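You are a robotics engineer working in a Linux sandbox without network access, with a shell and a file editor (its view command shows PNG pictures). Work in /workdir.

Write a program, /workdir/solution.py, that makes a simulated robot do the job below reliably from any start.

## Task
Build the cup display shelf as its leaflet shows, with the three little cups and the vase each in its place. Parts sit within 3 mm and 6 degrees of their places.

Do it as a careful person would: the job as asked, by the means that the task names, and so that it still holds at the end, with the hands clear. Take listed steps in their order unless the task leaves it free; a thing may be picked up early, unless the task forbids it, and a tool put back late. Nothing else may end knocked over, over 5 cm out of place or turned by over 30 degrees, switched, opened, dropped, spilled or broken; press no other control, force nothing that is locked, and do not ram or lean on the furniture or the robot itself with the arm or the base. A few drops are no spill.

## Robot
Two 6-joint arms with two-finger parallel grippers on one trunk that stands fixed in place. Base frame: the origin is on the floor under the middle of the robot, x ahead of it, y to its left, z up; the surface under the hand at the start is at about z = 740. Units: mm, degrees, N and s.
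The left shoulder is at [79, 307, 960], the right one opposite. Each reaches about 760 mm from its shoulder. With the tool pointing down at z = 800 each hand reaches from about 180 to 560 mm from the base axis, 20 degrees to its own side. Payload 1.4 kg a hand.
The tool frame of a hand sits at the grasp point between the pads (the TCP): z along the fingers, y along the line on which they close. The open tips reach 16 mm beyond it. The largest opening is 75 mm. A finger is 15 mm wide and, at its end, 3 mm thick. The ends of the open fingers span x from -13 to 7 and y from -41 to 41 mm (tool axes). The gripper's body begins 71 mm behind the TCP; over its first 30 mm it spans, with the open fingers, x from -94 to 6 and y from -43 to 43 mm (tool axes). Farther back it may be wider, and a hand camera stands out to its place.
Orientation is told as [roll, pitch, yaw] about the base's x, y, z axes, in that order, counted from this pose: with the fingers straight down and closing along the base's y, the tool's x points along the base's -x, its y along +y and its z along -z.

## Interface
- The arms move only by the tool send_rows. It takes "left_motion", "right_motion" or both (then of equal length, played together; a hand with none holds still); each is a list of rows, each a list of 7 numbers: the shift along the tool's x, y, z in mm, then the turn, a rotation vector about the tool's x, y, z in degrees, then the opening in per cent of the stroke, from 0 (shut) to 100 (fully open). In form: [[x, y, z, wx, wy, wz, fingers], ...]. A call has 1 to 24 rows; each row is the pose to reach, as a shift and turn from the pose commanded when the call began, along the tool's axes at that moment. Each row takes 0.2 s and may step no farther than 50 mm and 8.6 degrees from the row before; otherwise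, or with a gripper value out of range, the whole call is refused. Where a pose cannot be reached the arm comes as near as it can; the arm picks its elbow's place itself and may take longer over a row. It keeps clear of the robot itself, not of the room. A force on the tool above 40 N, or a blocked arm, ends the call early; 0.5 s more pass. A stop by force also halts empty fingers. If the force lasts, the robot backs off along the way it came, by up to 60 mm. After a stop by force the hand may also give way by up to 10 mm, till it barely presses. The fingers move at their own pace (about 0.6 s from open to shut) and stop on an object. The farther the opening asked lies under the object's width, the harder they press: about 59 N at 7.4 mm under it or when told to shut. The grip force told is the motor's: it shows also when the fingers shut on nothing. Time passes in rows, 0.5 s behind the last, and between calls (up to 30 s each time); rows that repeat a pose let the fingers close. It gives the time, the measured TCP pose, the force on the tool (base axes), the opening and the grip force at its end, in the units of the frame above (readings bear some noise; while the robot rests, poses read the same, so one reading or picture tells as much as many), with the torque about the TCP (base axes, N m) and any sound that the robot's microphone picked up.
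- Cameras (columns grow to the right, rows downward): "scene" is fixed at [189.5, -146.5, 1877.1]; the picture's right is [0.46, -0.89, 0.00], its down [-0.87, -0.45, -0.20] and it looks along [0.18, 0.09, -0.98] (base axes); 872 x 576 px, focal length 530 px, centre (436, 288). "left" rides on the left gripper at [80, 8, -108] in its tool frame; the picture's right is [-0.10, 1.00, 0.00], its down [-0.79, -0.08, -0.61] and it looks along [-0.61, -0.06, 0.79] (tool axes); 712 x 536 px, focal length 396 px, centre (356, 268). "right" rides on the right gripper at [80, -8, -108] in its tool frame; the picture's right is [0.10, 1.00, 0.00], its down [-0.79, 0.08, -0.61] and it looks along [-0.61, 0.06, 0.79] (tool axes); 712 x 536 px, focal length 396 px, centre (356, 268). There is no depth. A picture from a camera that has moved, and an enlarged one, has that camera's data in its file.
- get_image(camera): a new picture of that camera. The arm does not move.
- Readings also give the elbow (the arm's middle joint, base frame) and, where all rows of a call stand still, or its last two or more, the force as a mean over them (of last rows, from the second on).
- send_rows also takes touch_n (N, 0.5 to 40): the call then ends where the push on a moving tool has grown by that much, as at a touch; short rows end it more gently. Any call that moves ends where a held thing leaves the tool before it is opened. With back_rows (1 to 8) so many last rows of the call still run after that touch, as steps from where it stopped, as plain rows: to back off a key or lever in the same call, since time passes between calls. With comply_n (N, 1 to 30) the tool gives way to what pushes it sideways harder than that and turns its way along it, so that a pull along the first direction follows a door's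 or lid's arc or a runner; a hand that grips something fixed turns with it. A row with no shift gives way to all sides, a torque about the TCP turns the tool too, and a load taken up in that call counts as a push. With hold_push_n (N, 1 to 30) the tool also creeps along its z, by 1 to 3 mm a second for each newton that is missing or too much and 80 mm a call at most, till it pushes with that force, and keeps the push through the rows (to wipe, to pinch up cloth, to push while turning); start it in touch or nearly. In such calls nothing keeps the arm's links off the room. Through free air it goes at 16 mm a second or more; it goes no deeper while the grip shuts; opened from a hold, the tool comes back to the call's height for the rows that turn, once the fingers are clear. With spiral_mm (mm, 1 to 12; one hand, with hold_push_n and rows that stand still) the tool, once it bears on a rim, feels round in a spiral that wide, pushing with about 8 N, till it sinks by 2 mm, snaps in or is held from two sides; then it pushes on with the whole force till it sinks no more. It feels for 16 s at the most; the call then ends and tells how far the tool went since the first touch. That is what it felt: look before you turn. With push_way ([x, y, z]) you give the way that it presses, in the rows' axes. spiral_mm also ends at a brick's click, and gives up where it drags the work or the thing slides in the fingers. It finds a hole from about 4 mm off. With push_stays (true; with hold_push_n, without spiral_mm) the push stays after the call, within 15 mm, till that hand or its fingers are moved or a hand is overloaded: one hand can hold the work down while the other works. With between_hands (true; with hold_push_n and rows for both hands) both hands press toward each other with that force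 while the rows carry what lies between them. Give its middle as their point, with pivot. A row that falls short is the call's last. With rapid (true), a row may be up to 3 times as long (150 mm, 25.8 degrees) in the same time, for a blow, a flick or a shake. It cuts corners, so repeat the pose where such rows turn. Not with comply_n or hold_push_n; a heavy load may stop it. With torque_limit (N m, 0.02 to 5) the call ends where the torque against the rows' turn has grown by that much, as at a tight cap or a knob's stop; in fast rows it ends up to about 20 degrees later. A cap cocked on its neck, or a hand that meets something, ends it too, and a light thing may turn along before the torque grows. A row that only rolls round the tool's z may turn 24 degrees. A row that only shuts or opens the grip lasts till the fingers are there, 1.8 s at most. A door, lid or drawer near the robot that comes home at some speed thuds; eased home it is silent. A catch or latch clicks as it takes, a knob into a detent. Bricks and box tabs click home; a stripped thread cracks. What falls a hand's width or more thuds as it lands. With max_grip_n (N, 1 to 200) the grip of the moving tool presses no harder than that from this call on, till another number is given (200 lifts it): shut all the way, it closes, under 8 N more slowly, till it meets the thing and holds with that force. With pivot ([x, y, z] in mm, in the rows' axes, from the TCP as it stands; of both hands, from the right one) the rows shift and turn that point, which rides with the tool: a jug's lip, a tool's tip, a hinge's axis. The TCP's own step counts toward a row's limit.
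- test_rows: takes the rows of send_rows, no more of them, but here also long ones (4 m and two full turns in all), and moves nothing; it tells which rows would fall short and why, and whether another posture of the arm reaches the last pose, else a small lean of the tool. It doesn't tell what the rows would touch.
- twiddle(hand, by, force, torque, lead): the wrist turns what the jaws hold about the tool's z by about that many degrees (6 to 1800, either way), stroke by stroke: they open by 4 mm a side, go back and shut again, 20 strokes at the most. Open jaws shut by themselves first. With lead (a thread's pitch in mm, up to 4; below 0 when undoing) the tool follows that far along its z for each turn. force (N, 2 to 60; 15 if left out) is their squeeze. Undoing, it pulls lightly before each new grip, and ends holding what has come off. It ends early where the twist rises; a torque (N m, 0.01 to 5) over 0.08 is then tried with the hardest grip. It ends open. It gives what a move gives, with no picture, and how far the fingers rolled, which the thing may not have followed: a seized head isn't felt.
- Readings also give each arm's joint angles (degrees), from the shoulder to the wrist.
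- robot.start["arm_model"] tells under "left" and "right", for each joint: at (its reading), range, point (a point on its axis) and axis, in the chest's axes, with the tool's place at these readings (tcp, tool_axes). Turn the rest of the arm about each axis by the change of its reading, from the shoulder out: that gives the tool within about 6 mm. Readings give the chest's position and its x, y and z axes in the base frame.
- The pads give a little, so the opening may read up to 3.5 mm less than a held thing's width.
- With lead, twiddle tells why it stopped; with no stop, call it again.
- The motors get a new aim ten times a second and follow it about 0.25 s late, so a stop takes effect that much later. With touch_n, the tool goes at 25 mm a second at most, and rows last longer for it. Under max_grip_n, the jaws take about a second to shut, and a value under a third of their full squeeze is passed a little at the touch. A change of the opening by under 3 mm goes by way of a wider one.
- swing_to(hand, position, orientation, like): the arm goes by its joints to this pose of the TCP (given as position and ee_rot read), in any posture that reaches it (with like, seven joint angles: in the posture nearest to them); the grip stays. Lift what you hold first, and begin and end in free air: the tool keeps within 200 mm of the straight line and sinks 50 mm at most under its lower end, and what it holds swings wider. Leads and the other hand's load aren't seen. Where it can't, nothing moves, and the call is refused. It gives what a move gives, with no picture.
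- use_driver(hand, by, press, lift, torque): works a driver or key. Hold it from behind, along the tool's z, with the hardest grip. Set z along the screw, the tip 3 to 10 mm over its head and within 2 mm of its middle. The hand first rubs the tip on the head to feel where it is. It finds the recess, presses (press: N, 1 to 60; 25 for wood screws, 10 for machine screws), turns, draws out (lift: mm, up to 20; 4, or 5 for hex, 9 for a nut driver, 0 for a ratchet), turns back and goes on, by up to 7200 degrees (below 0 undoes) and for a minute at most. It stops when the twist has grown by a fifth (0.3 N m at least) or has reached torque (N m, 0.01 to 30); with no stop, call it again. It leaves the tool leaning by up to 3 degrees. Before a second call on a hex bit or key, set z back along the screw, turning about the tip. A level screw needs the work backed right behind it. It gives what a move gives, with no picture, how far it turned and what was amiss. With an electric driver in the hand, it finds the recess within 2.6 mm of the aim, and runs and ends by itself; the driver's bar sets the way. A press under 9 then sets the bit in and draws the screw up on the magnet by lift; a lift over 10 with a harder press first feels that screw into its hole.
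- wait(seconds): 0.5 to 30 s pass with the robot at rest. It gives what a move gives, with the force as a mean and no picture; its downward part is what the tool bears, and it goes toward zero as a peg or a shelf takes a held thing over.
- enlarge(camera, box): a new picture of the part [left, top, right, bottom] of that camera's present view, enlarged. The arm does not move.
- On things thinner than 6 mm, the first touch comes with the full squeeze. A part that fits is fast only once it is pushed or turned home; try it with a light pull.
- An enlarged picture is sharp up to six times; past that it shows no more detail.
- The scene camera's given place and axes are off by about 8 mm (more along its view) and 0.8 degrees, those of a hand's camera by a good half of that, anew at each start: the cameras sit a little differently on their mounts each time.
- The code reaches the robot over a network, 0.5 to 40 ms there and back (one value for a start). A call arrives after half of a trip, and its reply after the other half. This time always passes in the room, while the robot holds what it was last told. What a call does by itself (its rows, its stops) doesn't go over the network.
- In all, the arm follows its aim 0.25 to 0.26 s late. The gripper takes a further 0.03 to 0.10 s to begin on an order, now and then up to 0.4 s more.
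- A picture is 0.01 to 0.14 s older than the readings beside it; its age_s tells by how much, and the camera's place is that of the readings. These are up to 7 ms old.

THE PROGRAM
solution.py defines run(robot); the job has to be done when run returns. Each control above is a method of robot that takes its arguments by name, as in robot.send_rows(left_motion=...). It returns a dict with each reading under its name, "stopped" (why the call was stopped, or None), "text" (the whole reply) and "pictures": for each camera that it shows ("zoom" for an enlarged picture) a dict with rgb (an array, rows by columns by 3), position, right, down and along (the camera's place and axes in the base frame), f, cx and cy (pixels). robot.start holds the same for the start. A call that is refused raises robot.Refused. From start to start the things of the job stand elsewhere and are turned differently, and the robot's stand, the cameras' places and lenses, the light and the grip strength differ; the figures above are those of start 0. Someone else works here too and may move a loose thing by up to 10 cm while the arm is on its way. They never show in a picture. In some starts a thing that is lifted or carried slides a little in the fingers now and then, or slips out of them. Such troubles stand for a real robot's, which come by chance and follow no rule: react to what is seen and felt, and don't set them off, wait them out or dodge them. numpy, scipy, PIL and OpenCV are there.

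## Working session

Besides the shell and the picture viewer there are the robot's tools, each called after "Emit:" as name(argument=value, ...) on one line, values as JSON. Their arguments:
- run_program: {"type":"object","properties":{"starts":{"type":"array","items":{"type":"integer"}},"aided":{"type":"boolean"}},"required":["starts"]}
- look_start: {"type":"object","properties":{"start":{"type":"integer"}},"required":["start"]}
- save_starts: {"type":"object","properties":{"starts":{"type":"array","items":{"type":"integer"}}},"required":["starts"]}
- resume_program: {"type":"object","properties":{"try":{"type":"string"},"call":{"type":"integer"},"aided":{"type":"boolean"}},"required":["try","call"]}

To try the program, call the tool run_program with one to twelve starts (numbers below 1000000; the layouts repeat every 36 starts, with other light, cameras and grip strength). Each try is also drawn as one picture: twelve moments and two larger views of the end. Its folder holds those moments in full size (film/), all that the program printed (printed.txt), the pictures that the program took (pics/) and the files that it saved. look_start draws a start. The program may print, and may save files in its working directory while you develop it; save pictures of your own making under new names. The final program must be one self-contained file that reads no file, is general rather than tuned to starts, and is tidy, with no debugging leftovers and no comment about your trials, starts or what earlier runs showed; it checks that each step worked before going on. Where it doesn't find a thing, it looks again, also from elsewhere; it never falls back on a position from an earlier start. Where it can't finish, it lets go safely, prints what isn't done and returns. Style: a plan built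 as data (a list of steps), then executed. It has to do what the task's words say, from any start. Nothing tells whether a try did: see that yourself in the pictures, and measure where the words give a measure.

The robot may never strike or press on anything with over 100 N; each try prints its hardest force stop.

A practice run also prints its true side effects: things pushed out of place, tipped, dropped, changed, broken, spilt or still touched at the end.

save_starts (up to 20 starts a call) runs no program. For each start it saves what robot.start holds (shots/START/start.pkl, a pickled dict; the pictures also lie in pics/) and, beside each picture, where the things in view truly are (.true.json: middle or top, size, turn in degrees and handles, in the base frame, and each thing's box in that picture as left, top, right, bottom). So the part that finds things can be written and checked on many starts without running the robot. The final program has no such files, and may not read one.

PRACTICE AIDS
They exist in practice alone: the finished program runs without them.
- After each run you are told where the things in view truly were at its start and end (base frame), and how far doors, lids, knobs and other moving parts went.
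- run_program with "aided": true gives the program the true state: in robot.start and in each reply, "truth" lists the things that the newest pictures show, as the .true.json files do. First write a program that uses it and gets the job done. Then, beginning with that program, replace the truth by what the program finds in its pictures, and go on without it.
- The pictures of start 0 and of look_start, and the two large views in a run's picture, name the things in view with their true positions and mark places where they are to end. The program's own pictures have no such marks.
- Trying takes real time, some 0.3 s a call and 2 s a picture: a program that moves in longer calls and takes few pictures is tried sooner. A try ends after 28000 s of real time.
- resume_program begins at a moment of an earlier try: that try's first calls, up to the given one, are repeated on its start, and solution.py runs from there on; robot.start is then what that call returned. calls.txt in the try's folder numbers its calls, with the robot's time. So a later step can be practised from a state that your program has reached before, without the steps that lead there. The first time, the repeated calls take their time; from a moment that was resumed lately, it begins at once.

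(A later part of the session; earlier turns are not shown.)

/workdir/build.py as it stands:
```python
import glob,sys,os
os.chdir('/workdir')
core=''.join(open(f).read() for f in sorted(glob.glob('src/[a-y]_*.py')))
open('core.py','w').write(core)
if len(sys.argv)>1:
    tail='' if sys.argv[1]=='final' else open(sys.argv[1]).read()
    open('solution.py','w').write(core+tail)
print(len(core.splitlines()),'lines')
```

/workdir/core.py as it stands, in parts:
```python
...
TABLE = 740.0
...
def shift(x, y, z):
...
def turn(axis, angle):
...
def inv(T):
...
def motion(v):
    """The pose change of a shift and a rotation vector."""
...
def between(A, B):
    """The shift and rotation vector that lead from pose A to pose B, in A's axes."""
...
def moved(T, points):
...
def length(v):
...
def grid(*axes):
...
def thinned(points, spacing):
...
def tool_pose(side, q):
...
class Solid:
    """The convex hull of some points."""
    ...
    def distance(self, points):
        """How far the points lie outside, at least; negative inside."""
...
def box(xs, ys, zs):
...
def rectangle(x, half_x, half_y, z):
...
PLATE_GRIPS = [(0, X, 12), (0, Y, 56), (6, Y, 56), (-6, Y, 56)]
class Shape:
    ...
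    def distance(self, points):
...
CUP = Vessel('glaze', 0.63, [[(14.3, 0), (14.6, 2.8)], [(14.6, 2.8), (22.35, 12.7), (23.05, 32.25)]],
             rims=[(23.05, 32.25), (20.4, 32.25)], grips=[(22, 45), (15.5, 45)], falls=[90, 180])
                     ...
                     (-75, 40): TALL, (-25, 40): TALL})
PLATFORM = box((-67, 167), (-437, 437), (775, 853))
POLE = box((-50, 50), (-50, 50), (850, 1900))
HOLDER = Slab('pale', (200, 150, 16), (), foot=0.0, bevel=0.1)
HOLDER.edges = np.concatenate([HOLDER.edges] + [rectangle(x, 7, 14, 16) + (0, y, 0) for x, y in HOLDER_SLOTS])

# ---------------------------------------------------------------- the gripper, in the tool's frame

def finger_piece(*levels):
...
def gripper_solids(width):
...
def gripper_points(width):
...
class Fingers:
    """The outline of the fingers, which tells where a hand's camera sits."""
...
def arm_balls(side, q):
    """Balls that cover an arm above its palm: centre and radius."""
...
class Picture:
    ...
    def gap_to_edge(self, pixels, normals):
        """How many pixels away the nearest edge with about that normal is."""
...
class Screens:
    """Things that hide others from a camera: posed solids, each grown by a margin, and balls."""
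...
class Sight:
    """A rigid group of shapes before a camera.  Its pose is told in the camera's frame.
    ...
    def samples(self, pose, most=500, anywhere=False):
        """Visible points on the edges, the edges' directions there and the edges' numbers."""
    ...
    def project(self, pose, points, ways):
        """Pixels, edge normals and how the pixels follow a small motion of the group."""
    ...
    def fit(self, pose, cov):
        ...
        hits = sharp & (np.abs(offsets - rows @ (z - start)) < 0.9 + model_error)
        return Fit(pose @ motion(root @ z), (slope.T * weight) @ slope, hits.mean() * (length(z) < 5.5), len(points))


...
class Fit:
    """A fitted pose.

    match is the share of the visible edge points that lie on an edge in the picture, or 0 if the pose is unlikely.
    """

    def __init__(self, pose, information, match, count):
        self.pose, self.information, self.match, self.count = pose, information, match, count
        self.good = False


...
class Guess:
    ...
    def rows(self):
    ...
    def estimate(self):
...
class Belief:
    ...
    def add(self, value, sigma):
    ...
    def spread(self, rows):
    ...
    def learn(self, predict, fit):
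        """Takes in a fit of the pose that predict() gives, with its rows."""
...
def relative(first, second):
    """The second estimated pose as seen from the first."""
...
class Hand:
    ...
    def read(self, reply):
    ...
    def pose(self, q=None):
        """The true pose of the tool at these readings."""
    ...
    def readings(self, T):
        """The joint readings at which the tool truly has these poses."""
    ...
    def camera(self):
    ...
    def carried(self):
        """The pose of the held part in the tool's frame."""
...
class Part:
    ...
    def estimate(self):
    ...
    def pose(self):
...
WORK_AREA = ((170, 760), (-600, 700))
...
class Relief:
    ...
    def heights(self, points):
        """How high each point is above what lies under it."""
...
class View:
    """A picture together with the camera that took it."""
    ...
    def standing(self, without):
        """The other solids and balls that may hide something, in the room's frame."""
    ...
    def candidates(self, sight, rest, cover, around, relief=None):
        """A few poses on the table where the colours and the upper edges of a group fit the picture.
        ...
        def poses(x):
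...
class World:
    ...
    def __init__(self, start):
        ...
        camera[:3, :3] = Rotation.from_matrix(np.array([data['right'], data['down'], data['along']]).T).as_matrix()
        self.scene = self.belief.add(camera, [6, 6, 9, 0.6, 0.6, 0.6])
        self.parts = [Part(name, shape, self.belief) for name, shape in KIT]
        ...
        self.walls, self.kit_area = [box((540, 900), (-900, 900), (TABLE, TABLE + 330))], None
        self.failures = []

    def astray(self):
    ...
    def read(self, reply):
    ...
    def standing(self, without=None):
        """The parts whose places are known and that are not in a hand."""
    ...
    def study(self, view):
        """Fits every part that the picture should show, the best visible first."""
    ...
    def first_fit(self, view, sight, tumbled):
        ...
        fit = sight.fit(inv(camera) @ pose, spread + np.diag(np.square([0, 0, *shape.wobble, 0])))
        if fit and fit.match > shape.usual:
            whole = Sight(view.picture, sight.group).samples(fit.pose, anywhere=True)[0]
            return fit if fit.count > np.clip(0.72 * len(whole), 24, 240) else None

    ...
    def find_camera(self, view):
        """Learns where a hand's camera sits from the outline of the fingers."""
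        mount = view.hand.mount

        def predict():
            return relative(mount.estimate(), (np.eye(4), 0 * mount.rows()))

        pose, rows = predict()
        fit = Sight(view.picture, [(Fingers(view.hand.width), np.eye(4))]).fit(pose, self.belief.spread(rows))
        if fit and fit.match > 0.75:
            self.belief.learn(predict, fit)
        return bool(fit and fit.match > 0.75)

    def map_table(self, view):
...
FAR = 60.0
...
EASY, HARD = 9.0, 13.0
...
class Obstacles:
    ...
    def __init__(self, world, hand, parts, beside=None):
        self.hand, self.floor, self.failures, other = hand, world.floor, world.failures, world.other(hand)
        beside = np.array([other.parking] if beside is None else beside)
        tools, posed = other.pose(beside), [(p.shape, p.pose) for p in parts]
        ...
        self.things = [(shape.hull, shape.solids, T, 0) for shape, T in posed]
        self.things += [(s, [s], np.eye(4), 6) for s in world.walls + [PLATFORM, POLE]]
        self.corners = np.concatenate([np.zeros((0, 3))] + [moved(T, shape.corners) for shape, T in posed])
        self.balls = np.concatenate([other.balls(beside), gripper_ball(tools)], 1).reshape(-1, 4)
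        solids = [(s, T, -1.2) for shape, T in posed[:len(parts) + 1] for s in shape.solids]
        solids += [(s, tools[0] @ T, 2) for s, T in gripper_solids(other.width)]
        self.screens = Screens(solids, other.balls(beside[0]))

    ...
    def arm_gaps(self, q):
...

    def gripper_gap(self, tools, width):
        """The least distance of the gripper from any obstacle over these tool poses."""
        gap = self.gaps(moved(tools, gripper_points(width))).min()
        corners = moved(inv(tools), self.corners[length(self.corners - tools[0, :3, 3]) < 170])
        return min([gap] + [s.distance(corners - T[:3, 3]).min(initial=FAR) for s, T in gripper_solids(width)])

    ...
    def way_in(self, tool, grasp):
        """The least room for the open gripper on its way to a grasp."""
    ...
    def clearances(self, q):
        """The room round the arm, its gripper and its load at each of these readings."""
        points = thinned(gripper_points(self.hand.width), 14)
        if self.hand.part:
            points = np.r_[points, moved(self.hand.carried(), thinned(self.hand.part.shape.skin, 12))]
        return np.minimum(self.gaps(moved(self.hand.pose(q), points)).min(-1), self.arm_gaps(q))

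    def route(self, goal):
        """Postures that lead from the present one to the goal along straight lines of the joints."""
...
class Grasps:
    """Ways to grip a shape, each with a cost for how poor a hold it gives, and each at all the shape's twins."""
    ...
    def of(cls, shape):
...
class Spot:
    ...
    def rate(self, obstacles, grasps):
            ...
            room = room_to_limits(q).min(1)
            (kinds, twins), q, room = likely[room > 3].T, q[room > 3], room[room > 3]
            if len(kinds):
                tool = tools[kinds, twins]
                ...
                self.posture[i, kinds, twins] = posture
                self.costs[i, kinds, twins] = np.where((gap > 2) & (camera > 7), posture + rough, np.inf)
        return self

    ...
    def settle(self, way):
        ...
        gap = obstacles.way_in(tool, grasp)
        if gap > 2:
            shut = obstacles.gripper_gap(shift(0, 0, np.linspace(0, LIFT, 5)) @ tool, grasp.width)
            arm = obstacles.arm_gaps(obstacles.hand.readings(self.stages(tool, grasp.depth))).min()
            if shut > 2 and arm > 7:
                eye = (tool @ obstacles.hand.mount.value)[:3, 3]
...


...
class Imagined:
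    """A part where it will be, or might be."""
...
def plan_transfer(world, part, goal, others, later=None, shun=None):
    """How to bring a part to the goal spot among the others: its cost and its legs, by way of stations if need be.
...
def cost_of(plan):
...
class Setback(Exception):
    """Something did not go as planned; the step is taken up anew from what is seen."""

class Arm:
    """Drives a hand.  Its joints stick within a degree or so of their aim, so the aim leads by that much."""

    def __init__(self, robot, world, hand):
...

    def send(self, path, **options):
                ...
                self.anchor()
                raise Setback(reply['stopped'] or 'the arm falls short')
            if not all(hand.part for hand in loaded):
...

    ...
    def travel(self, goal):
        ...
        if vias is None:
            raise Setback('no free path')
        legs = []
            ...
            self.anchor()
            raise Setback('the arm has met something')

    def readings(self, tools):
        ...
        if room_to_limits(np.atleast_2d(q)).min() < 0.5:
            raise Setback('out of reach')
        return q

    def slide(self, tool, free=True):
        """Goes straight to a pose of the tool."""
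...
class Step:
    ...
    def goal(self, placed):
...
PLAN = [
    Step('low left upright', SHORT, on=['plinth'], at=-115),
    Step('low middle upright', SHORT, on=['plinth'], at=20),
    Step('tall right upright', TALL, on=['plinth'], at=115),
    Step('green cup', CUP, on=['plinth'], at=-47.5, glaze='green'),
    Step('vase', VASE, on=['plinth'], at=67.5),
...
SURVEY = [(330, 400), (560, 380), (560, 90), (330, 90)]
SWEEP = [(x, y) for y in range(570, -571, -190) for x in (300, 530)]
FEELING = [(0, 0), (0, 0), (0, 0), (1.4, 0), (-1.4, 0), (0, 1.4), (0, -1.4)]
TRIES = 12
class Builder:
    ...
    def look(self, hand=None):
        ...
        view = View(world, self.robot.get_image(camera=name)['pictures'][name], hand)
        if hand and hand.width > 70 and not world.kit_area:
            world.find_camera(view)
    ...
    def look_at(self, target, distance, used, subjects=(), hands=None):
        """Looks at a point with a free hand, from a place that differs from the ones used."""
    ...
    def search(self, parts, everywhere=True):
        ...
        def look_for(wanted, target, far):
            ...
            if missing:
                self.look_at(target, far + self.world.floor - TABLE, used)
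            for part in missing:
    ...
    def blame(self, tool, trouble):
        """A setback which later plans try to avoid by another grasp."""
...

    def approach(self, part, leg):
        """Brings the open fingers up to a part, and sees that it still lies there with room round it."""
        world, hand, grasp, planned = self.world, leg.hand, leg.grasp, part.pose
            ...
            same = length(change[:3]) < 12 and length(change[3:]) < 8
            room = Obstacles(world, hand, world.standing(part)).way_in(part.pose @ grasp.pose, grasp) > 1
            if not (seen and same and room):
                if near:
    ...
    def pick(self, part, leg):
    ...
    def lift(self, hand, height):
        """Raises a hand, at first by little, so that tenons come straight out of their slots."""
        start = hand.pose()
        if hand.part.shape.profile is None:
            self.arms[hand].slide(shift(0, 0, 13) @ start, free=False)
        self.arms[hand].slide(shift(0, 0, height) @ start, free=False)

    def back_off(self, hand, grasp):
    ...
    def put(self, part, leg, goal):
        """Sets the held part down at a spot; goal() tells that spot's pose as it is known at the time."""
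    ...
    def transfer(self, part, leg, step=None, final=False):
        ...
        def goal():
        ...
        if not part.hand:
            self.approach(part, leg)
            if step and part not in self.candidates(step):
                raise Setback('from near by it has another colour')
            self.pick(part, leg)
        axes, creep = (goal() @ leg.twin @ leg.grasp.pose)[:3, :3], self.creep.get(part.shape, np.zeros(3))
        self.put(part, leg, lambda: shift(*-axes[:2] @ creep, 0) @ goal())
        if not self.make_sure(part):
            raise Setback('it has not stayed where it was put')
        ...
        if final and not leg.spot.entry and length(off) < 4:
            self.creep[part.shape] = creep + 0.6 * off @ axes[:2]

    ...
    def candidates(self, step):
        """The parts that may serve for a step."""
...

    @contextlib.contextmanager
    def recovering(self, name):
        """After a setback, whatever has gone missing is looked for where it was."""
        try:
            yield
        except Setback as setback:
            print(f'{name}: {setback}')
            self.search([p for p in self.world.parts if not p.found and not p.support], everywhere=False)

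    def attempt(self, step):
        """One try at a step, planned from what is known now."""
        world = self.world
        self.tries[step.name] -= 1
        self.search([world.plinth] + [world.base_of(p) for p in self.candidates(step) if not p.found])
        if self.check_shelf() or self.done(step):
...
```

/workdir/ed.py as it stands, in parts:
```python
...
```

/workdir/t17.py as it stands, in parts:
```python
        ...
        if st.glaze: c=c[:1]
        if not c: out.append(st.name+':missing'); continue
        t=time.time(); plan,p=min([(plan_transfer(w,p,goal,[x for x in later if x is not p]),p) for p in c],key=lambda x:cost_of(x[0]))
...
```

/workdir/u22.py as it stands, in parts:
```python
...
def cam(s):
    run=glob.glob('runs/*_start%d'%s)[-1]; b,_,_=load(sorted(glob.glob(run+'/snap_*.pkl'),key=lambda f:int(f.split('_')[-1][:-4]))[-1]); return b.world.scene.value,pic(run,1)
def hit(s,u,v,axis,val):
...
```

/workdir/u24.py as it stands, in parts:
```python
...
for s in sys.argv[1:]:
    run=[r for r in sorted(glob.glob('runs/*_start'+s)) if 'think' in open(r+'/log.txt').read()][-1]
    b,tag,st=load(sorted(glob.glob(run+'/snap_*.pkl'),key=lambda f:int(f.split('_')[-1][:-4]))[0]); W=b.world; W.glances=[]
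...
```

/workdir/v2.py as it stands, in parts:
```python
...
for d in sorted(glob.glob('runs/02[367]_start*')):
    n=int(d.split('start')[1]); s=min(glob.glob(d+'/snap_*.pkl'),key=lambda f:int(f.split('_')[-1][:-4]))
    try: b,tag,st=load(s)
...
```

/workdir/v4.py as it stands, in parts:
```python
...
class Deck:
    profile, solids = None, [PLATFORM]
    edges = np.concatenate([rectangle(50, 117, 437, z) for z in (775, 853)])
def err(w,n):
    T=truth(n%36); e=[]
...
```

View /workdir/m.png

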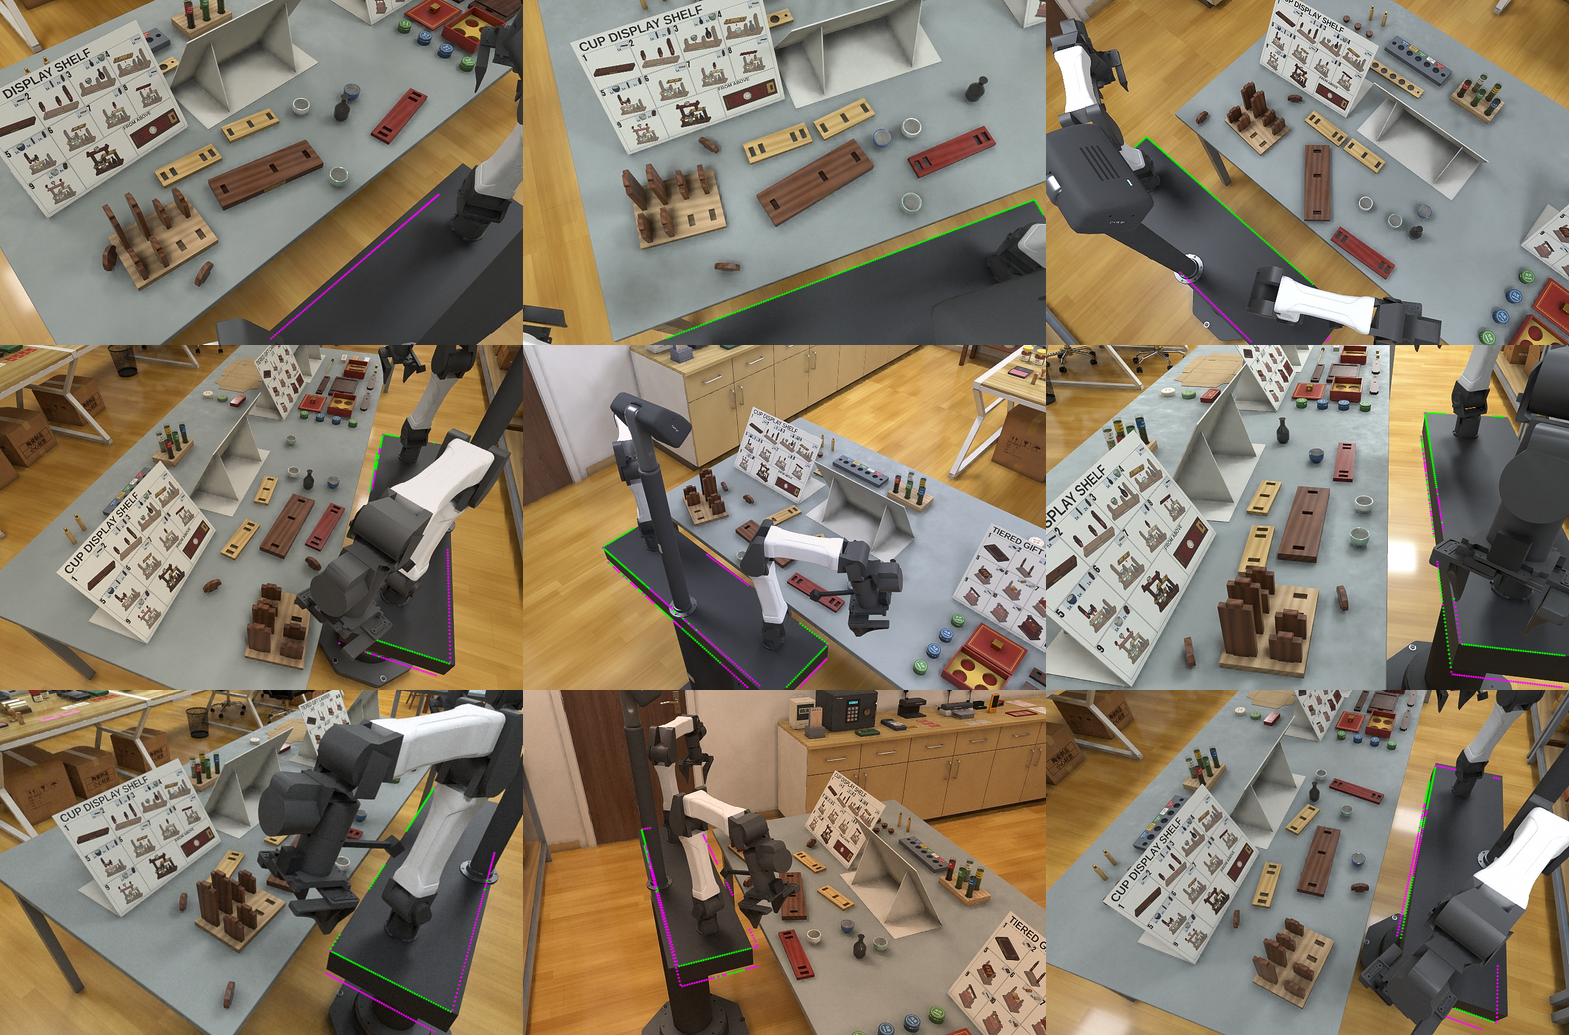

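```bash
cd /workdir && cat > v5.py <<'EOF'
from dev import *
from core import *
import os,sys
from scipy.optimize import least_squares
def gauge(w,n):
    T=truth(n%36); A=[];B=[]
    for p in w.standing():
        c=[t for s,t in T if s==p.name]
        if c and not p.support:
            t=min(c,key=lambda t:length((t-p.pose)[:2,3]))
            if length((t-p.pose)[:2,3])<40: A.append(p.pose[:3,3]); B.append(t[:3,3])
    A=np.array(A);B=np.array(B)
    G=lambda x: shift(x[0],x[1],0)@turn(Z,x[2])
    r=least_squares(lambda x:(moved(G(x),A)-B)[:,:2].ravel(),[0,0,0],loss='soft_l1')
    return G(r.x),r.x,np.abs(r.fun).mean()
if __name__=='__main__':
  data=[]
  for d in sorted(glob.glob('runs/02[367]_start*')):
    n=int(d.split('start')[1])
    w,h=load(d+'/looks/009.pkl')
    w.__dict__.setdefault('glances',[]); w.__dict__.setdefault('area',WORK_AREA)
    for h in w.hands: h.q=h.parking.copy()
    v=View(w,pic(d,1),None); w.study(v)
    good=sum(bool(p.last_fit and p.last_fit.good) for p in w.parts)
    G,x,res=gauge(w,n); print(n,good,x.round(1),'%.1f'%res, np.sqrt(np.diag(w.belief.spread(w.scene.rows()))).round(2))
    if good>=12: data.append((v.picture,G@w.scene.value))
  def score(box_,which=None):
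    x0,x1,y0,y1,z0,z1=box_
    class Deck:
        profile, solids = None, [box((x0,x1),(y0,y1),(z0,z1))]
        edges=np.concatenate([rectangle((x0+x1)/2,(x1-x0)/2,(y1-y0)/2,z)+(0,(y0+y1)/2,0) for z in (z0,z1)])
    tot=0
    for p,C in data:
        s=Sight(p,[(Deck,np.eye(4))]); pts,ww,num=s.samples(inv(C))
        if not len(pts): continue
        uv,nn,_=s.project(inv(C),pts,ww); g=p.gap_to_edge(uv,nn)
        tot+=(1/(1+(g/1.0)**2)).sum()/len(pts)
    return tot/len(data)
  b=np.array([-67,167,-437,437,775,853.])
  for rng in (30,12,5):
    for k in (1,5,3,2,0,4):
        c=np.linspace(-rng,rng,21); sc=[score(b+np.eye(6)[k]*t) for t in c]; b[k]+=c[np.argmax(sc)]
        print(k,b,'%.3f'%max(sc))
  for dz in range(-8,9,2): print(dz,['%.3f'%score(b+[0,dx,0,0,0,dz]) for dx in range(-6,7,2)])
EOF
OMP_NUM_THREADS=1 python v5.py
```

```text
74 17 [-16.5  -8.4  -0.7] 0.4 [2.09 1.68 1.21 0.03 0.15 0.19]
75 12 [ 1.9 -3.9 -1.2] 0.2 [4.82 3.01 2.09 0.07 0.16 0.18]
78 17 [0.2 5.8 0.2] 0.3 [3.48 2.25 1.74 0.02 0.17 0.22]
81 17 [-1.3 -0.8 -0.4] 0.2 [3.17 2.85 1.12 0.05 0.12 0.31]
82 16 [ 0.  -1.2 -0.3] 0.4 [3.52 3.19 0.86 0.07 0.09 0.29]
83 15 [ 3.3 -2.1 -0.5] 0.4 [3.62 2.17 1.47 0.06 0.16 0.21]
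84 17 [ 4.4 -2.8 -0.2] 0.3 [3.8  3.28 1.37 0.06 0.12 0.29]
85 17 [11.9  3.9  0.6] 0.4 [2.67 2.01 1.16 0.04 0.15 0.24]
86 15 [ 1.1 -1.9 -0.4] 0.3 [4.77 2.79 1.76 0.07 0.15 0.19]
87 16 [-1.1  2.1 -0.2] 0.3 [3.24 1.56 1.49 0.03 0.2  0.21]
88 17 [  6.5 -11.    0.1] 0.3 [2.83 2.29 1.27 0.03 0.14 0.25]
89 17 [-2.9  0.5 -0.2] 0.3 [1.88 2.03 0.5  0.06 0.09 0.31]
18 12 [-12.7   4.9   0.5] 0.3 [4.81 2.65 1.97 0.07 0.14 0.14]
19 16 [ 4.4 -1.3  0.2] 0.2 [3.32 3.38 0.66 0.08 0.08 0.33]
20 17 [ 7.3 -3.3 -1. ] 0.3 [4.01 2.17 1.56 0.04 0.14 0.18]
21 17 [-6.4 -1.2 -0.2] 0.3 [3.84 1.42 1.86 0.02 0.16 0.12]
22 17 [ 2.5 -7.9 -0.8] 0.3 [2.47 2.34 0.57 0.05 0.08 0.29]
23 16 [ 1.3  0.6 -0.4] 0.3 [3.92 2.27 1.91 0.03 0.16 0.17]
24 9 [-3.9 -3.3 -0.7] 0.5 [3.88 1.96 2.36 0.04 0.2  0.18]
25 10 [-3.5  3.8 -0.5] 0.5 [3.68 2.11 2.59 0.05 0.2  0.17]
26 17 [0.6 2.1 0.6] 0.3 [3.72 2.2  2.13 0.02 0.19 0.19]
27 9 [15.3  5.1  0.4] 0.2 [3.77 1.96 2.87 0.04 0.14 0.1 ]
28 11 [ 1.6 -2.7  0.4] 0.4 [4.46 2.55 2.17 0.07 0.17 0.17]
29 14 [-3.9  3.5  0.3] 0.3 [4.74 3.35 2.53 0.08 0.17 0.22]
30 17 [ 6.2 11.4 -0. ] 0.4 [3.07 1.78 1.2  0.03 0.18 0.24]
31 8 [-2.4  0.   0.6] 0.4 [3.33 2.28 1.3  0.08 0.14 0.17]
32 17 [ 9.8 -8.5  0.4] 0.2 [3.79 2.58 1.62 0.03 0.16 0.26]
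33 17 [6.1 1.7 0.3] 0.3 [3.29 2.77 1.   0.05 0.13 0.34]
34 15 [-12.3   3.5  -0.1] 0.5 [3.23 1.47 1.74 0.04 0.16 0.12]
35 17 [ 4.2  3.2 -0. ] 0.4 [3.39 3.11 1.31 0.07 0.13 0.29]
1 [ -67.  164. -437.  437.  775.  853.] 0.311
5 [ -67.  164. -437.  437.  775.  853.] 0.311
3 [ -67.  164. -437.  431.  775.  853.] 0.311
2 [ -67.  164. -431.  431.  775.  853.] 0.312
0 [ -79.  164. -431.  431.  775.  853.] 0.397
4 [ -79.  164. -431.  431.  793.  853.] 0.461
1 [ -79.   162.8 -431.   431.   793.   853. ] 0.521
5 [ -79.   162.8 -431.   431.   793.   857.8] 0.586
3 [ -79.   162.8 -431.   433.4  793.   857.8] 0.603
2 [ -79.   162.8 -433.4  433.4  793.   857.8] 0.626
0 [ -79.   162.8 -433.4  433.4  793.   857.8] 0.626
4 [ -79.   162.8 -433.4  433.4  795.4  857.8] 0.632
1 [ -79.   162.8 -433.4  433.4  795.4  857.8] 0.632
5 [ -79.   162.8 -433.4  433.4  795.4  857.8] 0.632
3 [ -79.   162.8 -433.4  433.4  795.4  857.8] 0.632
2 [ -79.   162.8 -433.4  433.4  795.4  857.8] 0.632
0 [ -79.5  162.8 -433.4  433.4  795.4  857.8] 0.643
4 [ -79.5  162.8 -433.4  433.4  795.4  857.8] 0.643
-8 ['0.210', '0.248', '0.340', '0.467', '0.387', '0.279', '0.246']
-6 ['0.229', '0.266', '0.369', '0.506', '0.401', '0.296', '0.257']
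-4 ['0.257', '0.296', '0.402', '0.553', '0.424', '0.315', '0.281']
-2 ['0.298', '0.338', '0.453', '0.609', '0.455', '0.347', '0.320']
0 ['0.328', '0.373', '0.494', '0.643', '0.473', '0.373', '0.347']
2 ['0.305', '0.353', '0.481', '0.593', '0.440', '0.343', '0.318']
4 ['0.274', '0.325', '0.447', '0.529', '0.394', '0.303', '0.276']
6 ['0.252', '0.306', '0.420', '0.477', '0.363', '0.277', '0.246']
8 ['0.239', '0.288', '0.402', '0.436', '0.335', '0.257', '0.224']
```

```bash
cd /workdir && sed -i 's/profile, solids = None, \[PLATFORM\]/profile, solids = None, [box((-79.5,162.7),(-433.3,433.3),(796,858))]/; s/rectangle(50, 117, 437, z) for z in (775, 853)/rectangle(41.6, 121.1, 433.3, z) for z in (796, 858)/' v4.py && sed -i 's/^def err(w,n):/from v5 import gauge\ndef err(w,n): return gauge(w,n)[1].round(1)\ndef err0(w,n):/' v4.py && OMP_NUM_THREADS=1 python v4.py
```

```text
74 [-16.3  -8.6  -0.7] [-16.5  -8.4  -0.7] 17 match 0.03 n106 [-16.2  -8.8  -0.7]
75 [ 2.2 -3.5 -1.2] [ 1.9 -3.9 -1.2] 12 match 0.94 n300 [-0.1  0.7 -0.1]
78 [0.2 5.8 0.2] [0.2 5.8 0.2] 17 match 0.98 n120 [ 0.3 -0.   0.1]
81 [-0.6 -0.9 -0.3] [-1.3 -0.8 -0.4] 17 match 1.00 n170 [-0.1  0.2 -0. ]
82 [-0.3 -1.1 -0.3] [ 0.  -1.2 -0.3] 16 match 0.94 n150 [ 0.4 -0.3  0. ]
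83 [ 3.3 -2.  -0.5] [ 3.3 -2.1 -0.5] 15 match 0.99 n157 [-1.   0.1 -0.2]
84 [ 4.7 -2.7 -0.2] [ 4.4 -2.8 -0.2] 17 match 0.93 n153 [ 0.4  0.4 -0. ]
85 [11.2  4.2  0.6] [11.9  3.9  0.6] 17 match 0.78 n133 [-0.1  8.4 -0. ]
86 [ 1.2 -2.2 -0.4] [ 1.1 -1.9 -0.4] 15 match 0.81 n283 [-0.8 -0.3  0. ]
87 [-1.5  1.5 -0.1] [-1.1  2.1 -0.2] 16 match 0.90 n172 [0.1 0.5 0. ]
88 [  6.2 -11.    0.1] [  6.5 -11.    0.1] 17 match 0.89 n292 [ -0.4 -11.3   0. ]
89 [-2.9  0.7 -0.2] [-2.9  0.4 -0.2] 17 match 0.94 n324 [-0.4 -0.3  0. ]
18 [-12.9   4.7   0.5] [-12.7   4.9   0.5] 12 match 0.00 n266 [-0.9  0.2  0.1]
19 [ 4.  -1.5  0.3] [ 4.4 -1.3  0.2] 16 match 0.95 n293 [0.8 0.1 0. ]
20 [ 7.4 -2.7 -0.9] [ 7.3 -3.3 -1. ] 17 match 0.00 n131 [-0.8 -0.5 -0.1]
21 [-5.3  0.3 -0.4] [-6.4 -1.2 -0.2] 17 match 0.97 n260 [ 1.1  0.1 -0.1]
22 [ 2.1 -7.9 -0.8] [ 2.5 -7.9 -0.8] 17 match 0.91 n351 [  0.4 -12.2  -0. ]
23 [ 0.4  0.1 -0.3] [ 1.3  0.6 -0.4] 16 match 0.86 n176 [-0.4  0.4 -0. ]
24 [-4.  -3.6 -0.7] [-3.9 -3.3 -0.7] 9 match 0.81 n237 [-0.2  0.1  0. ]
25 [-4.   4.9 -0.7] [-3.5  3.8 -0.5] 10 match 0.91 n289 [-0.8  1.3 -0.1]
26 [0.2 2.2 0.6] [0.6 2.1 0.6] 17 match 0.97 n242 [ 0.2  0.7 -0. ]
27 [17.3  5.6  0.4] [15.3  5.1  0.4] 9 match 0.57 n222 [ 3.4 -1.9  0.5]
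28 [ 1.5 -1.9  0.3] [ 1.6 -2.7  0.4] 11 match 0.90 n331 [ 0.2 -0.2  0. ]
29 [-4.   3.2  0.3] [-3.9  3.5  0.3] 14 match 0.94 n243 [ 0.5  0.1 -0. ]
30 [ 6.2 11.2 -0.1] [ 6.2 11.4 -0. ] 17 match 0.00 n216 [ 0.1  0.6 -0. ]
31 [-2.4 -1.5  0.9] [-2.4  0.   0.6] 8 match 0.92 n313 [ 0.2 -0.4  0.1]
32 [ 9.3 -8.9  0.4] [ 9.8 -8.5  0.4] 17 match 0.93 n222 [ 0.1 -0.3 -0. ]
33 [5.7 2.  0.3] [6.1 1.7 0.3] 17 match 0.98 n165 [0. 0. 0.]
34 [-11.1   1.7   0.2] [-11.4   3.3  -0. ] 15 match 0.37 n319 [-18.6   1.8   0. ]
35 [ 4.1  3.3 -0.1] [ 4.2  3.2 -0. ] 17 match 0.96 n143 [-0.4  0.1  0.1]
```

```bash
cd /workdir && cat > v6.py <<'EOF'
from dev import *
from core import *
import os,sys
from v5 import gauge
class Deck:
    profile, solids = None, [box((-79.5,162.7),(-433.3,433.3),(796,858))]
    edges = np.concatenate([rectangle(41.6, 121.1, 433.3, z) for z in (796, 858)])
P=grid((250,500),(-300,300),[740])
def at_table(C,Ct):
    d=moved(inv(Ct),P)@C[:3,:3].T; X_=C[:3,3]+d*((740-C[2,3])/d[:,2:]); return length(X_-P).max()
for d in sorted(glob.glob('runs/02[367]_start*')):
    n=int(d.split('start')[1])
    w,h=load(d+'/looks/009.pkl')
    w.__dict__.setdefault('glances',[]); w.__dict__.setdefault('area',WORK_AREA)
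    for h in w.hands: h.q=h.parking.copy()
    v=View(w,pic(d,1),None); w.study(v); G=gauge(w,n)[0]; Ct=G@w.scene.value
    out=[]
    solids,balls_=v.standing([])
    s=Sight(v.picture,[(Deck,np.eye(4))],np.eye(4),Screens(solids[-10:]+[(POLE,np.eye(4),0)],balls_))
    C=v.camera()[0]; fit=s.fit(inv(C),np.diag(np.square([14,14,1.5,.1,.1,1])))
    out.append('own: %.2f %s'%(fit.match,between(np.eye(4),G@C@fit.pose)[[0,1,2,5]].round(1)))
    w,h=load(d+'/looks/001.pkl'); w.__dict__.setdefault('glances',[]); w.__dict__.setdefault('area',WORK_AREA)
    v=View(w,pic(d,1),None); e=between(Ct,w.scene.value); e0=at_table(w.scene.value,Ct)
    predict=lambda: relative(v.camera(),(np.eye(4),0*w.scene.rows()))
    pose,rows=predict()
    fit=s.fit(pose,w.belief.spread(rows)); w.belief.learn(predict,fit)
    print(n,e.round(1),'%.0f -> %.0f'%(e0,at_table(w.scene.value,Ct)),'match %.2f'%fit.match,*out,flush=True)
EOF
OMP_NUM_THREADS=1 python v6.py
```

```text
74 [-12.8  -3.3   0.5   0.6  -0.7  -1. ] 37 -> 8 match 0.77 own: 0.71 [ 0.  -8.6  0.  -0.1]
75 [10.   0.4 15.7  0.2 -0.9 -0.4] 23 -> 1 match 0.93 own: 0.94 [-0.5  0.2  0.5 -0.1]
78 [  3.8 -10.1  -0.1   0.2  -0.5   0.6] 22 -> 9 match 0.77 own: 0.73 [0.3 0.1 0.1 0. ]
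81 [-7.2  1.4  1.5  0.4  0.2  0.1] 8 -> 1 match 1.00 own: 1.00 [-0.1  0.2 -0.  -0. ]
82 [-5.9  2.4  8.8 -0.5  0.6 -0.2] 24 -> 1 match 0.95 own: 0.94 [ 0.3 -0.2 -0.3  0.1]
83 [ 2.   1.5  3.6 -0.2  0.1 -1.3] 15 -> 2 match 0.99 own: 0.99 [-1.1 -0.2  0.3 -0.1]
84 [-6.6 -0.6  1.2  0.  -0.2  0. ] 14 -> 1 match 0.93 own: 0.93 [ 0.3  0.3 -0.2 -0. ]
85 [ 7.4  3.2 -5.9  0.7  0.1  0.5] 19 -> 4 match 0.79 own: 0.82 [-0.1 -0.5 -0.2 -0. ]
86 [-0.8 -0.3  6.1 -0.2 -0.6  0.5] 23 -> 1 match 0.82 own: 0.82 [-0.7 -0.7 -0.9  0.1]
87 [-0.3  3.8  9.3  0.2  0.5 -0.7] 11 -> 2 match 0.82 own: 0.80 [0.2 1.1 0.5 0. ]
88 [ 2.1 15.  -8.9  0.5  0.2  0.8] 14 -> 3 match 0.97 own: 0.96 [-0.5  0.5  0.2  0.1]
89 [ -1.5  -5.2 -13.2  -0.1   0.3  -0.1] 8 -> 1 match 0.94 own: 0.93 [-0.3  0.2  1.   0. ]
18 [ 2.5 -0.7  4.6  0.4  0.7 -0. ] 36 -> 1 match 0.94 own: 0.94 [-0.6 -0.4  0.2 -0.1]
19 [-7.6  8.3  8.3  0.2  0.6  0.1] 11 -> 1 match 0.96 own: 0.94 [ 0.7  0.1 -0.1  0. ]
20 [ 2.   2.6 11.7 -0.4 -0.7 -0.7] 28 -> 1 match 0.73 own: 0.72 [-0.8  0.2 -0.4  0. ]
21 [ 0.7 -7.7  6.5 -0.8 -0.  -0.5] 26 -> 3 match 0.96 own: 0.96 [ 1.6  2.6  1.1 -0.1]
22 [-12.1   1.1 -19.5  -0.1  -0.    0.2] 18 -> 16 match 0.91 own: 0.94 [-0.1  0.1  0.3  0. ]
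23 [ 3.   2.7 -3.3  0.2 -0.2 -0.1] 7 -> 1 match 0.82 own: 0.82 [-0.4  0.2  0.4 -0. ]
24 [ 3.2  5.8  8.3  0.  -0.5 -0.5] 17 -> 7 match 0.81 own: 0.82 [-0.   0.6 -0.4  0.1]
25 [ 6.8  5.9  7.  -0.7 -0.2  0.2] 49 -> 2 match 0.91 own: 0.90 [-2.   0.8  2.5 -0.1]
26 [ -7.1 -12.4  -1.6   0.1   0.3   0. ] 25 -> 1 match 0.94 own: 0.94 [ 0.5  2.3  1.1 -0.1]
27 [-0.9  2.8 -9.5 -0.8  0.8  0.7] 70 -> 3 match 0.74 own: 0.74 [ 0.4 -1.8 -0.  -0. ]
28 [ -9.1  -1.4 -10.8   0.3   0.    0.5] 23 -> 2 match 0.89 own: 0.90 [-0.7 -0.5  1.1  0. ]
29 [0.2 8.7 7.3 0.1 0.3 0. ] 13 -> 1 match 0.94 own: 0.94 [ 0.4 -0.   0.7 -0. ]
30 [10.1 -5.4 17.3  0.5 -0.1 -0.1] 21 -> 1 match 0.99 own: 0.99 [-0.   0.8  0.2 -0.1]
31 [-0.5  0.2 -8.8 -1.1  0.3  0.4] 48 -> 1 match 0.92 own: 0.92 [ 0.  -0.3  0.1  0. ]
32 [-2.8  9.2 -8.  -0.7 -0.   1. ] 38 -> 4 match 0.95 own: 0.94 [-0.1 -0.  -0.1 -0. ]
33 [ 3.8  1.6  5.4 -0.2 -0.3  0.6] 12 -> 1 match 0.98 own: 0.99 [ 0.  -0.1 -0.1  0. ]
34 [-4.4 -0.3 -1.4 -0.6  0.5 -0.3] 26 -> 1 match 0.90 own: 0.90 [-0.7  1.5  0.3 -0. ]
35 [ 0.8 -0.1  8.4  0.2  0.2 -0.4] 9 -> 1 match 0.97 own: 0.97 [-0.4  0.2 -0.3  0. ]
```

```bash
cd /workdir && cat > p20.py <<'EOF'
from ed import sub
sub('b', "PLATFORM = box((-67, 167), (-437, 437), (775, 853))\nPOLE = box((-50, 50), (-50, 50), (850, 1900))\n", "")
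sub('b', """# ---------------------------------------------------------------- the gripper, in the tool's frame
""", """# ---------------------------------------------------------------- the robot; its gripper in the tool's frame

PLATFORM = box((-79.5, 162.7), (-433.3, 433.3), (796, 858))
POLE = box((-50, 50), (-50, 50), (850, 1900))


class Platform:
    \"\"\"The outline of the platform under the arms, which tells where the fixed camera sits.\"\"\"
    profile, solids = None, [PLATFORM]
    edges = np.concatenate([rectangle(PLATFORM.centre[X], *PLATFORM.half[:2], z) for z in (796, 858)])

""")
# camera calibration
sub('e', """        \"\"\"Learns where a hand's camera sits from the outline of the fingers.\"\"\"
        mount = view.hand.mount

        def predict():
            return relative(mount.estimate(), (np.eye(4), 0 * mount.rows()))

        pose, rows = predict()
        fit = Sight(view.picture, [(Fingers(view.hand.width), np.eye(4))]).fit(pose, self.belief.spread(rows))
        if fit and fit.match > 0.75:
            self.belief.learn(predict, fit)
        return bool(fit and fit.match > 0.75)
""", """        \"\"\"Learns where a camera sits from the outline of its hand's fingers, or from that of the platform.\"\"\"
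        if view.hand:
            mount, least = view.hand.mount, 0.75
            sight = Sight(view.picture, [(Fingers(view.hand.width), np.eye(4))])
        else:
            mount, least, (solids, spheres) = self.scene, 0.6, view.standing([])
            solids = [(POLE, np.eye(4), 0)] + [posed for posed in solids if posed[0] is not PLATFORM]
            sight = Sight(view.picture, [(Platform, np.eye(4))], np.eye(4), Screens(solids, spheres))

        def predict():
            return relative(mount.estimate(), (np.eye(4), 0 * mount.rows()))

        pose, rows = predict()
        fit = sight.fit(pose, self.belief.spread(rows))
        if fit and fit.match > least:
            self.belief.learn(predict, fit)
""")
sub('h', "if hand and hand.width > 70 and not world.kit_area:", "if (not hand or hand.width > 70) and not world.kit_area:")
sub('e', "self.scene = self.belief.add(camera, [6, 6, 9, 0.6, 0.6, 0.6])", "self.scene = self.belief.add(camera, [7, 7, 10, 0.6, 0.6, 0.6])")
# false finds
sub('c', """        return Fit(pose @ motion(root @ z), (slope.T * weight) @ slope, hits.mean() * (length(z) < 5.5), len(points))
""", """        hits &= length(z) < 5.5
        return Fit(pose @ motion(root @ z), (slope.T * weight) @ slope, hits, normals)
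""")
sub('c', """    match is the share of the visible edge points that lie on an edge in the picture, or 0 if the pose is unlikely.
    \"\"\"

    def __init__(self, pose, information, match, count):
        self.pose, self.information, self.match, self.count = pose, information, match, count
        self.good = False
""", """    match is the share of the visible edge points that lie on an edge in the picture, or 0 if the pose is unlikely;
    crosswise is that share among the edges that run across the main direction.
    \"\"\"

    def __init__(self, pose, information, hits, normals):
        self.pose, self.information, self.match, self.count = pose, information, hits.mean(), len(hits)
        across = np.abs(normals @ np.linalg.eigh(normals.T @ normals)[1][:, 1]) < 0.8
        self.crosswise, self.good = hits[across].sum() / max(across.sum(), 1), False
""")
sub('e', "        if fit and fit.match > shape.usual:\n            whole", "        if fit and fit.match > shape.usual and fit.crosswise > 0.35:\n            whole")
# obstacles
sub('f', """        self.things += [(s, [s], np.eye(4), 6) for s in world.walls + [PLATFORM, POLE]]
""", """        self.things += [(s, [s], np.eye(4), 3 if s is PLATFORM else 6) for s in world.walls + [PLATFORM, POLE]]
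""")
sub('f', """        solids += [(s, tools[0] @ T, 2) for s, T in gripper_solids(other.width)]
""", """        solids += [(s, tools[0] @ T, 2) for s, T in gripper_solids(other.width)] + [(PLATFORM, np.eye(4), 5)]
""")
sub('f', """    def gripper_gap(self, tools, width):
        \"\"\"The least distance of the gripper from any obstacle over these tool poses.\"\"\"
        gap = self.gaps(moved(tools, gripper_points(width))).min()
""", """    def body_gaps(self, q, points):
        \"\"\"The room that is left before the robot's own check, which goes by the readings, stops at the platform.\"\"\"
        arm = arm_balls(self.hand.side, q)[..., 3:, :]
        gaps = np.minimum(PLATFORM.distance(moved(tool_pose(self.hand.side, q), points)).min(-1),
                          (PLATFORM.distance(arm[..., :3]) - arm[..., 3]).min(-1))
        return np.nan_to_num(gaps - 6, nan=FAR)

    def gripper_gap(self, tools, width):
        \"\"\"The least distance of the gripper from any obstacle over these tool poses.\"\"\"
        points = gripper_points(width)
        gap = min(self.gaps(moved(tools, points)).min(), self.body_gaps(self.hand.readings(tools), points).min())
""")
sub('f', """        points = thinned(gripper_points(self.hand.width), 14)
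        if self.hand.part:
            points = np.r_[points, moved(self.hand.carried(), thinned(self.hand.part.shape.skin, 12))]
        return np.minimum(self.gaps(moved(self.hand.pose(q), points)).min(-1), self.arm_gaps(q))
""", """        points = thinned(gripper_points(self.hand.width), 14)
        body = self.body_gaps(q, points)
        if self.hand.part:
            points = np.r_[points, moved(self.hand.carried(), thinned(self.hand.part.shape.skin, 12))]
        return np.min([self.gaps(moved(self.hand.pose(q), points)).min(-1), self.arm_gaps(q), body], 0)
""")
# less room is asked for after some failed tries
sub('f', """        self.hand, self.floor, self.failures, other = hand, world.floor, world.failures, world.other(hand)
""", """        self.hand, self.floor, self.failures, self.least = hand, world.floor, world.failures, world.least_gap
        other = world.other(hand)
""")
sub('f', """            (kinds, twins), q, room = likely[room > 3].T, q[room > 3], room[room > 3]
""", """            fine = room > 1 + near.least
            (kinds, twins), q, room = likely[fine].T, q[fine], room[fine]
""")
sub('f', """                self.costs[i, kinds, twins] = np.where((gap > 2) & (camera > 7), posture + rough, np.inf)
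""", """                clear = np.minimum(gap, camera / 3.5) > near.least
                self.costs[i, kinds, twins] = np.where(clear, posture + rough, np.inf)
""")
sub('f', "        if gap > 2:\n            shut", "        if gap > obstacles.least:\n            shut")
sub('f', "            if shut > 2 and arm > 7:", "            if min(shut, arm / 3.5) > obstacles.least:")
sub('e', "        self.failures = []\n", "        self.failures, self.least_gap = [], 2.0\n")
sub('h', "way_in(part.pose @ grasp.pose, grasp) > 1\n            if not (seen and same and room):", "way_in(part.pose @ grasp.pose, grasp)\n            if not (seen and same and room > world.least_gap - 1):")
sub('h', """        \"\"\"One try at a step, planned from what is known now.\"\"\"
        world = self.world
        self.tries[step.name] -= 1
""", """        \"\"\"One try at a step, planned from what is known now; later tries make do with less room.\"\"\"
        world = self.world
        self.tries[step.name] -= 1
        world.least_gap = np.interp(self.tries[step.name], (TRIES - 8, TRIES - 3), (0.5, 2))
""")
# a grasp on the way to which the arm was hindered is not tried again at once
sub('g', """

class Arm:""", """

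class Hindrance(Setback):
    \"\"\"The arm could not get where it was sent.\"\"\"


class Arm:""")
sub('g', "raise Setback(reply['stopped'] or 'the arm falls short')", "trouble = reply['stopped'] or 'the arm falls short'\n                raise (Hindrance if all(hand.part for hand in loaded) else Setback)(trouble)")
sub('g', "raise Setback('no free path')", "raise Hindrance('no free path')")
sub('g', "raise Setback('the arm has met something')", "raise Hindrance('the arm has met something')")
sub('g', "raise Setback('out of reach')", "raise Hindrance('out of reach')")
sub('h', """    def approach(self, part, leg):
""", """    @contextlib.contextmanager
    def bound_for(self, tool):
        try:
            yield
        except Hindrance as hindrance:
            raise self.blame(tool, hindrance) from hindrance

    def approach(self, part, leg):
""")
sub('h', """            self.approach(part, leg)
            if step and part not in self.candidates(step):
                raise Setback('from near by it has another colour')
            self.pick(part, leg)
        axes, creep = (goal() @ leg.twin @ leg.grasp.pose)[:3, :3], self.creep.get(part.shape, np.zeros(3))
        self.put(part, leg, lambda: shift(*-axes[:2] @ creep, 0) @ goal())
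""", """            with self.bound_for(part.pose @ leg.grasp.pose):
                self.approach(part, leg)
                if step and part not in self.candidates(step):
                    raise Setback('from near by it has another colour')
                self.pick(part, leg)
        tool, creep = goal() @ leg.twin @ leg.grasp.pose, self.creep.get(part.shape, np.zeros(3))
        with self.bound_for(tool):
            self.put(part, leg, lambda: shift(*-tool[:2, :3] @ creep, 0) @ goal())
""")
sub('h', "creep + 0.6 * off @ axes[:2]", "creep + 0.6 * off @ tool[:2, :3]")
# out from under the platform
sub('h', """        \"\"\"Raises a hand, at first by little, so that tenons come straight out of their slots.\"\"\"
        start = hand.pose()
        if hand.part.shape.profile is None:
            self.arms[hand].slide(shift(0, 0, 13) @ start, free=False)
        self.arms[hand].slide(shift(0, 0, height) @ start, free=False)
""", """        \"\"\"Raises a hand: at first by little, so that tenons come straight out, and then clear of the platform.\"\"\"
        start, part = hand.pose(), hand.part
        room = PLATFORM.distance(moved(shift(0, 0, height) @ part.pose, part.shape.skin)).min()
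        if part.shape.profile is None:
            self.arms[hand].slide(shift(0, 0, 13) @ start, free=False)
        self.arms[hand].slide(shift(2 * max(7 - room, 0), 0, height) @ start, free=False)
""")
# the strip by the platform is searched too, from where it is not hidden
sub('h', "SWEEP = [(x, y) for y in range(570, -571, -190) for x in (300, 530)]", "SWEEP = [(x, y) for y in range(570, -571, -190) for x in (300, 530)] + [(175, y) for y in range(-340, 341, 170)]")
sub('h', "self.look_at(target, far + self.world.floor - TABLE, used)", "self.look_at(target, far + self.world.floor - TABLE, used, [Imagined(CUP, shift(*target))])")
EOF
python p20.py && python build.py && OMP_NUM_THREADS=1 python -c "
import core as c, numpy as np
G=c.Grasps.of(c.CREST); print(len(G.all)); print(np.round(np.sort(G.costs),2)[::6])"
```

```text
2461 lines
311
[0.69 0.69 0.7  0.75 0.75 0.76 0.76 0.76 0.76 0.76 0.76 0.77 0.77 0.81
 0.82 0.82 0.82 0.83 0.85 0.85 0.88 0.88 0.88 0.88 0.88 0.88 0.88 0.89
 0.89 0.89 0.9  0.9  0.92 0.94 0.94 0.94 0.94 0.94 0.95 0.95 0.95 0.95
 0.96 0.98 1.01 1.01 1.01 1.01 1.01 1.04 1.04 1.04]
```

```bash
cd /workdir && cat > p21.py <<'EOF'
from ed import sub
sub('b', """        grips = [((x, 0, z), axis, width) for x, axis, width in PLATE_GRIPS for z in ([15] if axis == X else [8, 12.5])]
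""", """        heights = {X: (15, 20), Y: (8, 12.5)}
        grips = [((x, 0, z), axis, width) for x, axis, width in PLATE_GRIPS for z in heights[axis]]
""")
EOF
python p21.py && python build.py && cat > v7.py <<'EOF'
# plays the plan through on the survey snapshots, moved into the true frame
from dev import *
from core import *
import time,sys,os
from v5 import gauge
tl=lambda T:np.degrees(np.arccos(-T[2,2]))
def show(plan): return '%.0f'%plan[0]+''.join('[%s w%.0f d%.0f t%.0f q%.0f]'%(l.hand.name[0],l.grasp.width,l.grasp.depth,tl(T),l.hand.readings(T)[2]) for l in plan[1] for T in [l.spot.pose@l.twin@l.grasp.pose])
def setup(n,tie=True):
    run=[r for r in sorted(glob.glob('runs/*_start%d'%n)) if 'think' in open(r+'/log.txt').read()][-1]
    b,tag,st=load(min(glob.glob(run+'/snap_*.pkl'),key=lambda f:int(f.split('_')[-1][:-4]))); w=b.world
    w.least_gap=float(os.environ.get('L',2)); w.__dict__.setdefault('area',WORK_AREA)
    if not hasattr(w,'glances'): w.glances=[(np.zeros(3),np.array([w.seen>0,w.bare>0.6*w.seen]))]
    G=gauge(w,n)[0]
    for p in w.parts: p.guess.value=G@p.guess.value
    for h in w.hands: h.base.value=inv(h.shoulder)@G@h.shoulder@h.base.value; h.q=h.parking.copy()
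    w.walls=[Solid(moved(G,s.corners)) for s in w.walls]
    if n==31: w.parts[16].guess.value=shift(184,-36,740)
    return b,w
if __name__=='__main__':
  for n in map(int,sys.argv[1:]):
    b,w=setup(n); placed={'plinth':w.plinth}; out=[]; t0=time.time(); later=w.standing()
    for st in PLAN:
        goal=st.goal(placed); c=[p for p in b.candidates(st) if p in later]
        if n==31 and st.glaze: c=[w.parts[{'green':15,'blue':14,'white':16}[st.glaze]]]
        if not c: out.append(st.name+':missing'); placed[st.name]=Imagined(st.shape,goal.pose); continue
        t=time.time(); plan,p=min([(plan_transfer(w,p,goal,[x for x in later if x is not p]),p) for p in c],key=lambda x:cost_of(x[0]))
        later.remove(p); txt=st.name.replace('upright','').replace(' ','')[:7]+' '+(show(plan) if plan else 'none')
        if cost_of(plan)>HARD:
            e=plan_transfer(w,p,goal,w.standing(p),later)
            if cost_of(e)<cost_of(plan)-1:
                txt+=' EARLY '+show(e)+str(e[1][-2].spot.pose[:2,3].round()); p.guess.value=e[1][-2].spot.pose
            elif not plan: txt+=' FAIL!!!'
        t=time.time()-t
        if cost_of(plan)>float(os.environ.get('C',11)) or t>8 or os.environ.get('S','-') in st.name: out.append(txt+('(%.0fs)'%t if t>5 else ''))
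        placed[st.name]=Imagined(p.shape,goal.pose); later.append(placed[st.name])
    print(n,'%.0fs'%(time.time()-t0),' | '.join(out),flush=True)
EOF
(OMP_NUM_THREADS=1 S=crest python v7.py 31 35 28 > tmp/a.txt 2>&1 &  OMP_NUM_THREADS=1 S=crest python v7.py 34 25 29 > tmp/b.txt 2>&1; wait; cat tmp/a.txt tmp/b.txt)
```

```text
2462 lines
31 46s lowmidd 4[l w56 d35 t10 q-18](10s) | whitecu none EARLY 12[l w45 d30 t30 q7][l w45 d30 t20 q-1][410. 515.](23s) | leftcre 4[l w12 d25 t20 q12] | rightcr 6[l w12 d25 t30 q-20]
35 31s lowleft 4[l w56 d35 t20 q8](9s) | lowmidd 5[l w12 d40 t30 q-4](9s) | leftcre 7[l w12 d25 t30 q-5](6s) | rightcr 8[r w56 d35 t20 q-12]
28 44s lowleft 3[l w12 d35 t0 q11](13s) | lowmidd 6[l w56 d30 t30 q14](27s) | leftcre 4[l w12 d25 t20 q2] | rightcr 8[l w56 d30 t30 q-28]
34 107s lowleft 2[l w12 d35 t0 q-2](22s) | lowmidd 9[l w56 d35 t10 q11][l w12 d40 t20 q-23](32s) | tallrig 8[l w56 d45 t30 q-38](12s) | leftcre 6[l w12 d25 t20 q-12](8s) | rightcr none EARLY 20[l w12 d25 t30 q5][l w56 d25 t37 q-37][458. 380.](18s)
Traceback (most recent call last):
  File "/workdir/v7.py", line 26, in <module>
    t=time.time(); plan,p=min([(plan_transfer(w,p,goal,[x for x in later if x is not p]),p) for p in c],key=lambda x:cost_of(x[0]))
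                                ~~~~~~~~~~~~~^^^^^^^^^^^^^^^^^^^^^^^^^^^^^^^^^^^^^^^^^^^
  File "/workdir/core.py", line 1731, in plan_transfer
    stops = [s for s in stations(world, part, others) if shun is None or length(s.pose[:2, 3] - shun[:2]) > 150]
                        ~~~~~~~~^^^^^^^^^^^^^^^^^^^^^
  File "/workdir/core.py", line 1668, in stations
    bare = (bare > 0.6 * seen) | (seen == 0) & (world.kit_area.distance(CELLS) < 0)
                                 ~~~~~~~~~~~~^~~~~~~~~~~~~~~~~~~~~~~~~~~~~~~~~~~~~~
ValueError: operands could not be broadcast together with shapes (7938,) (9198,) 
```

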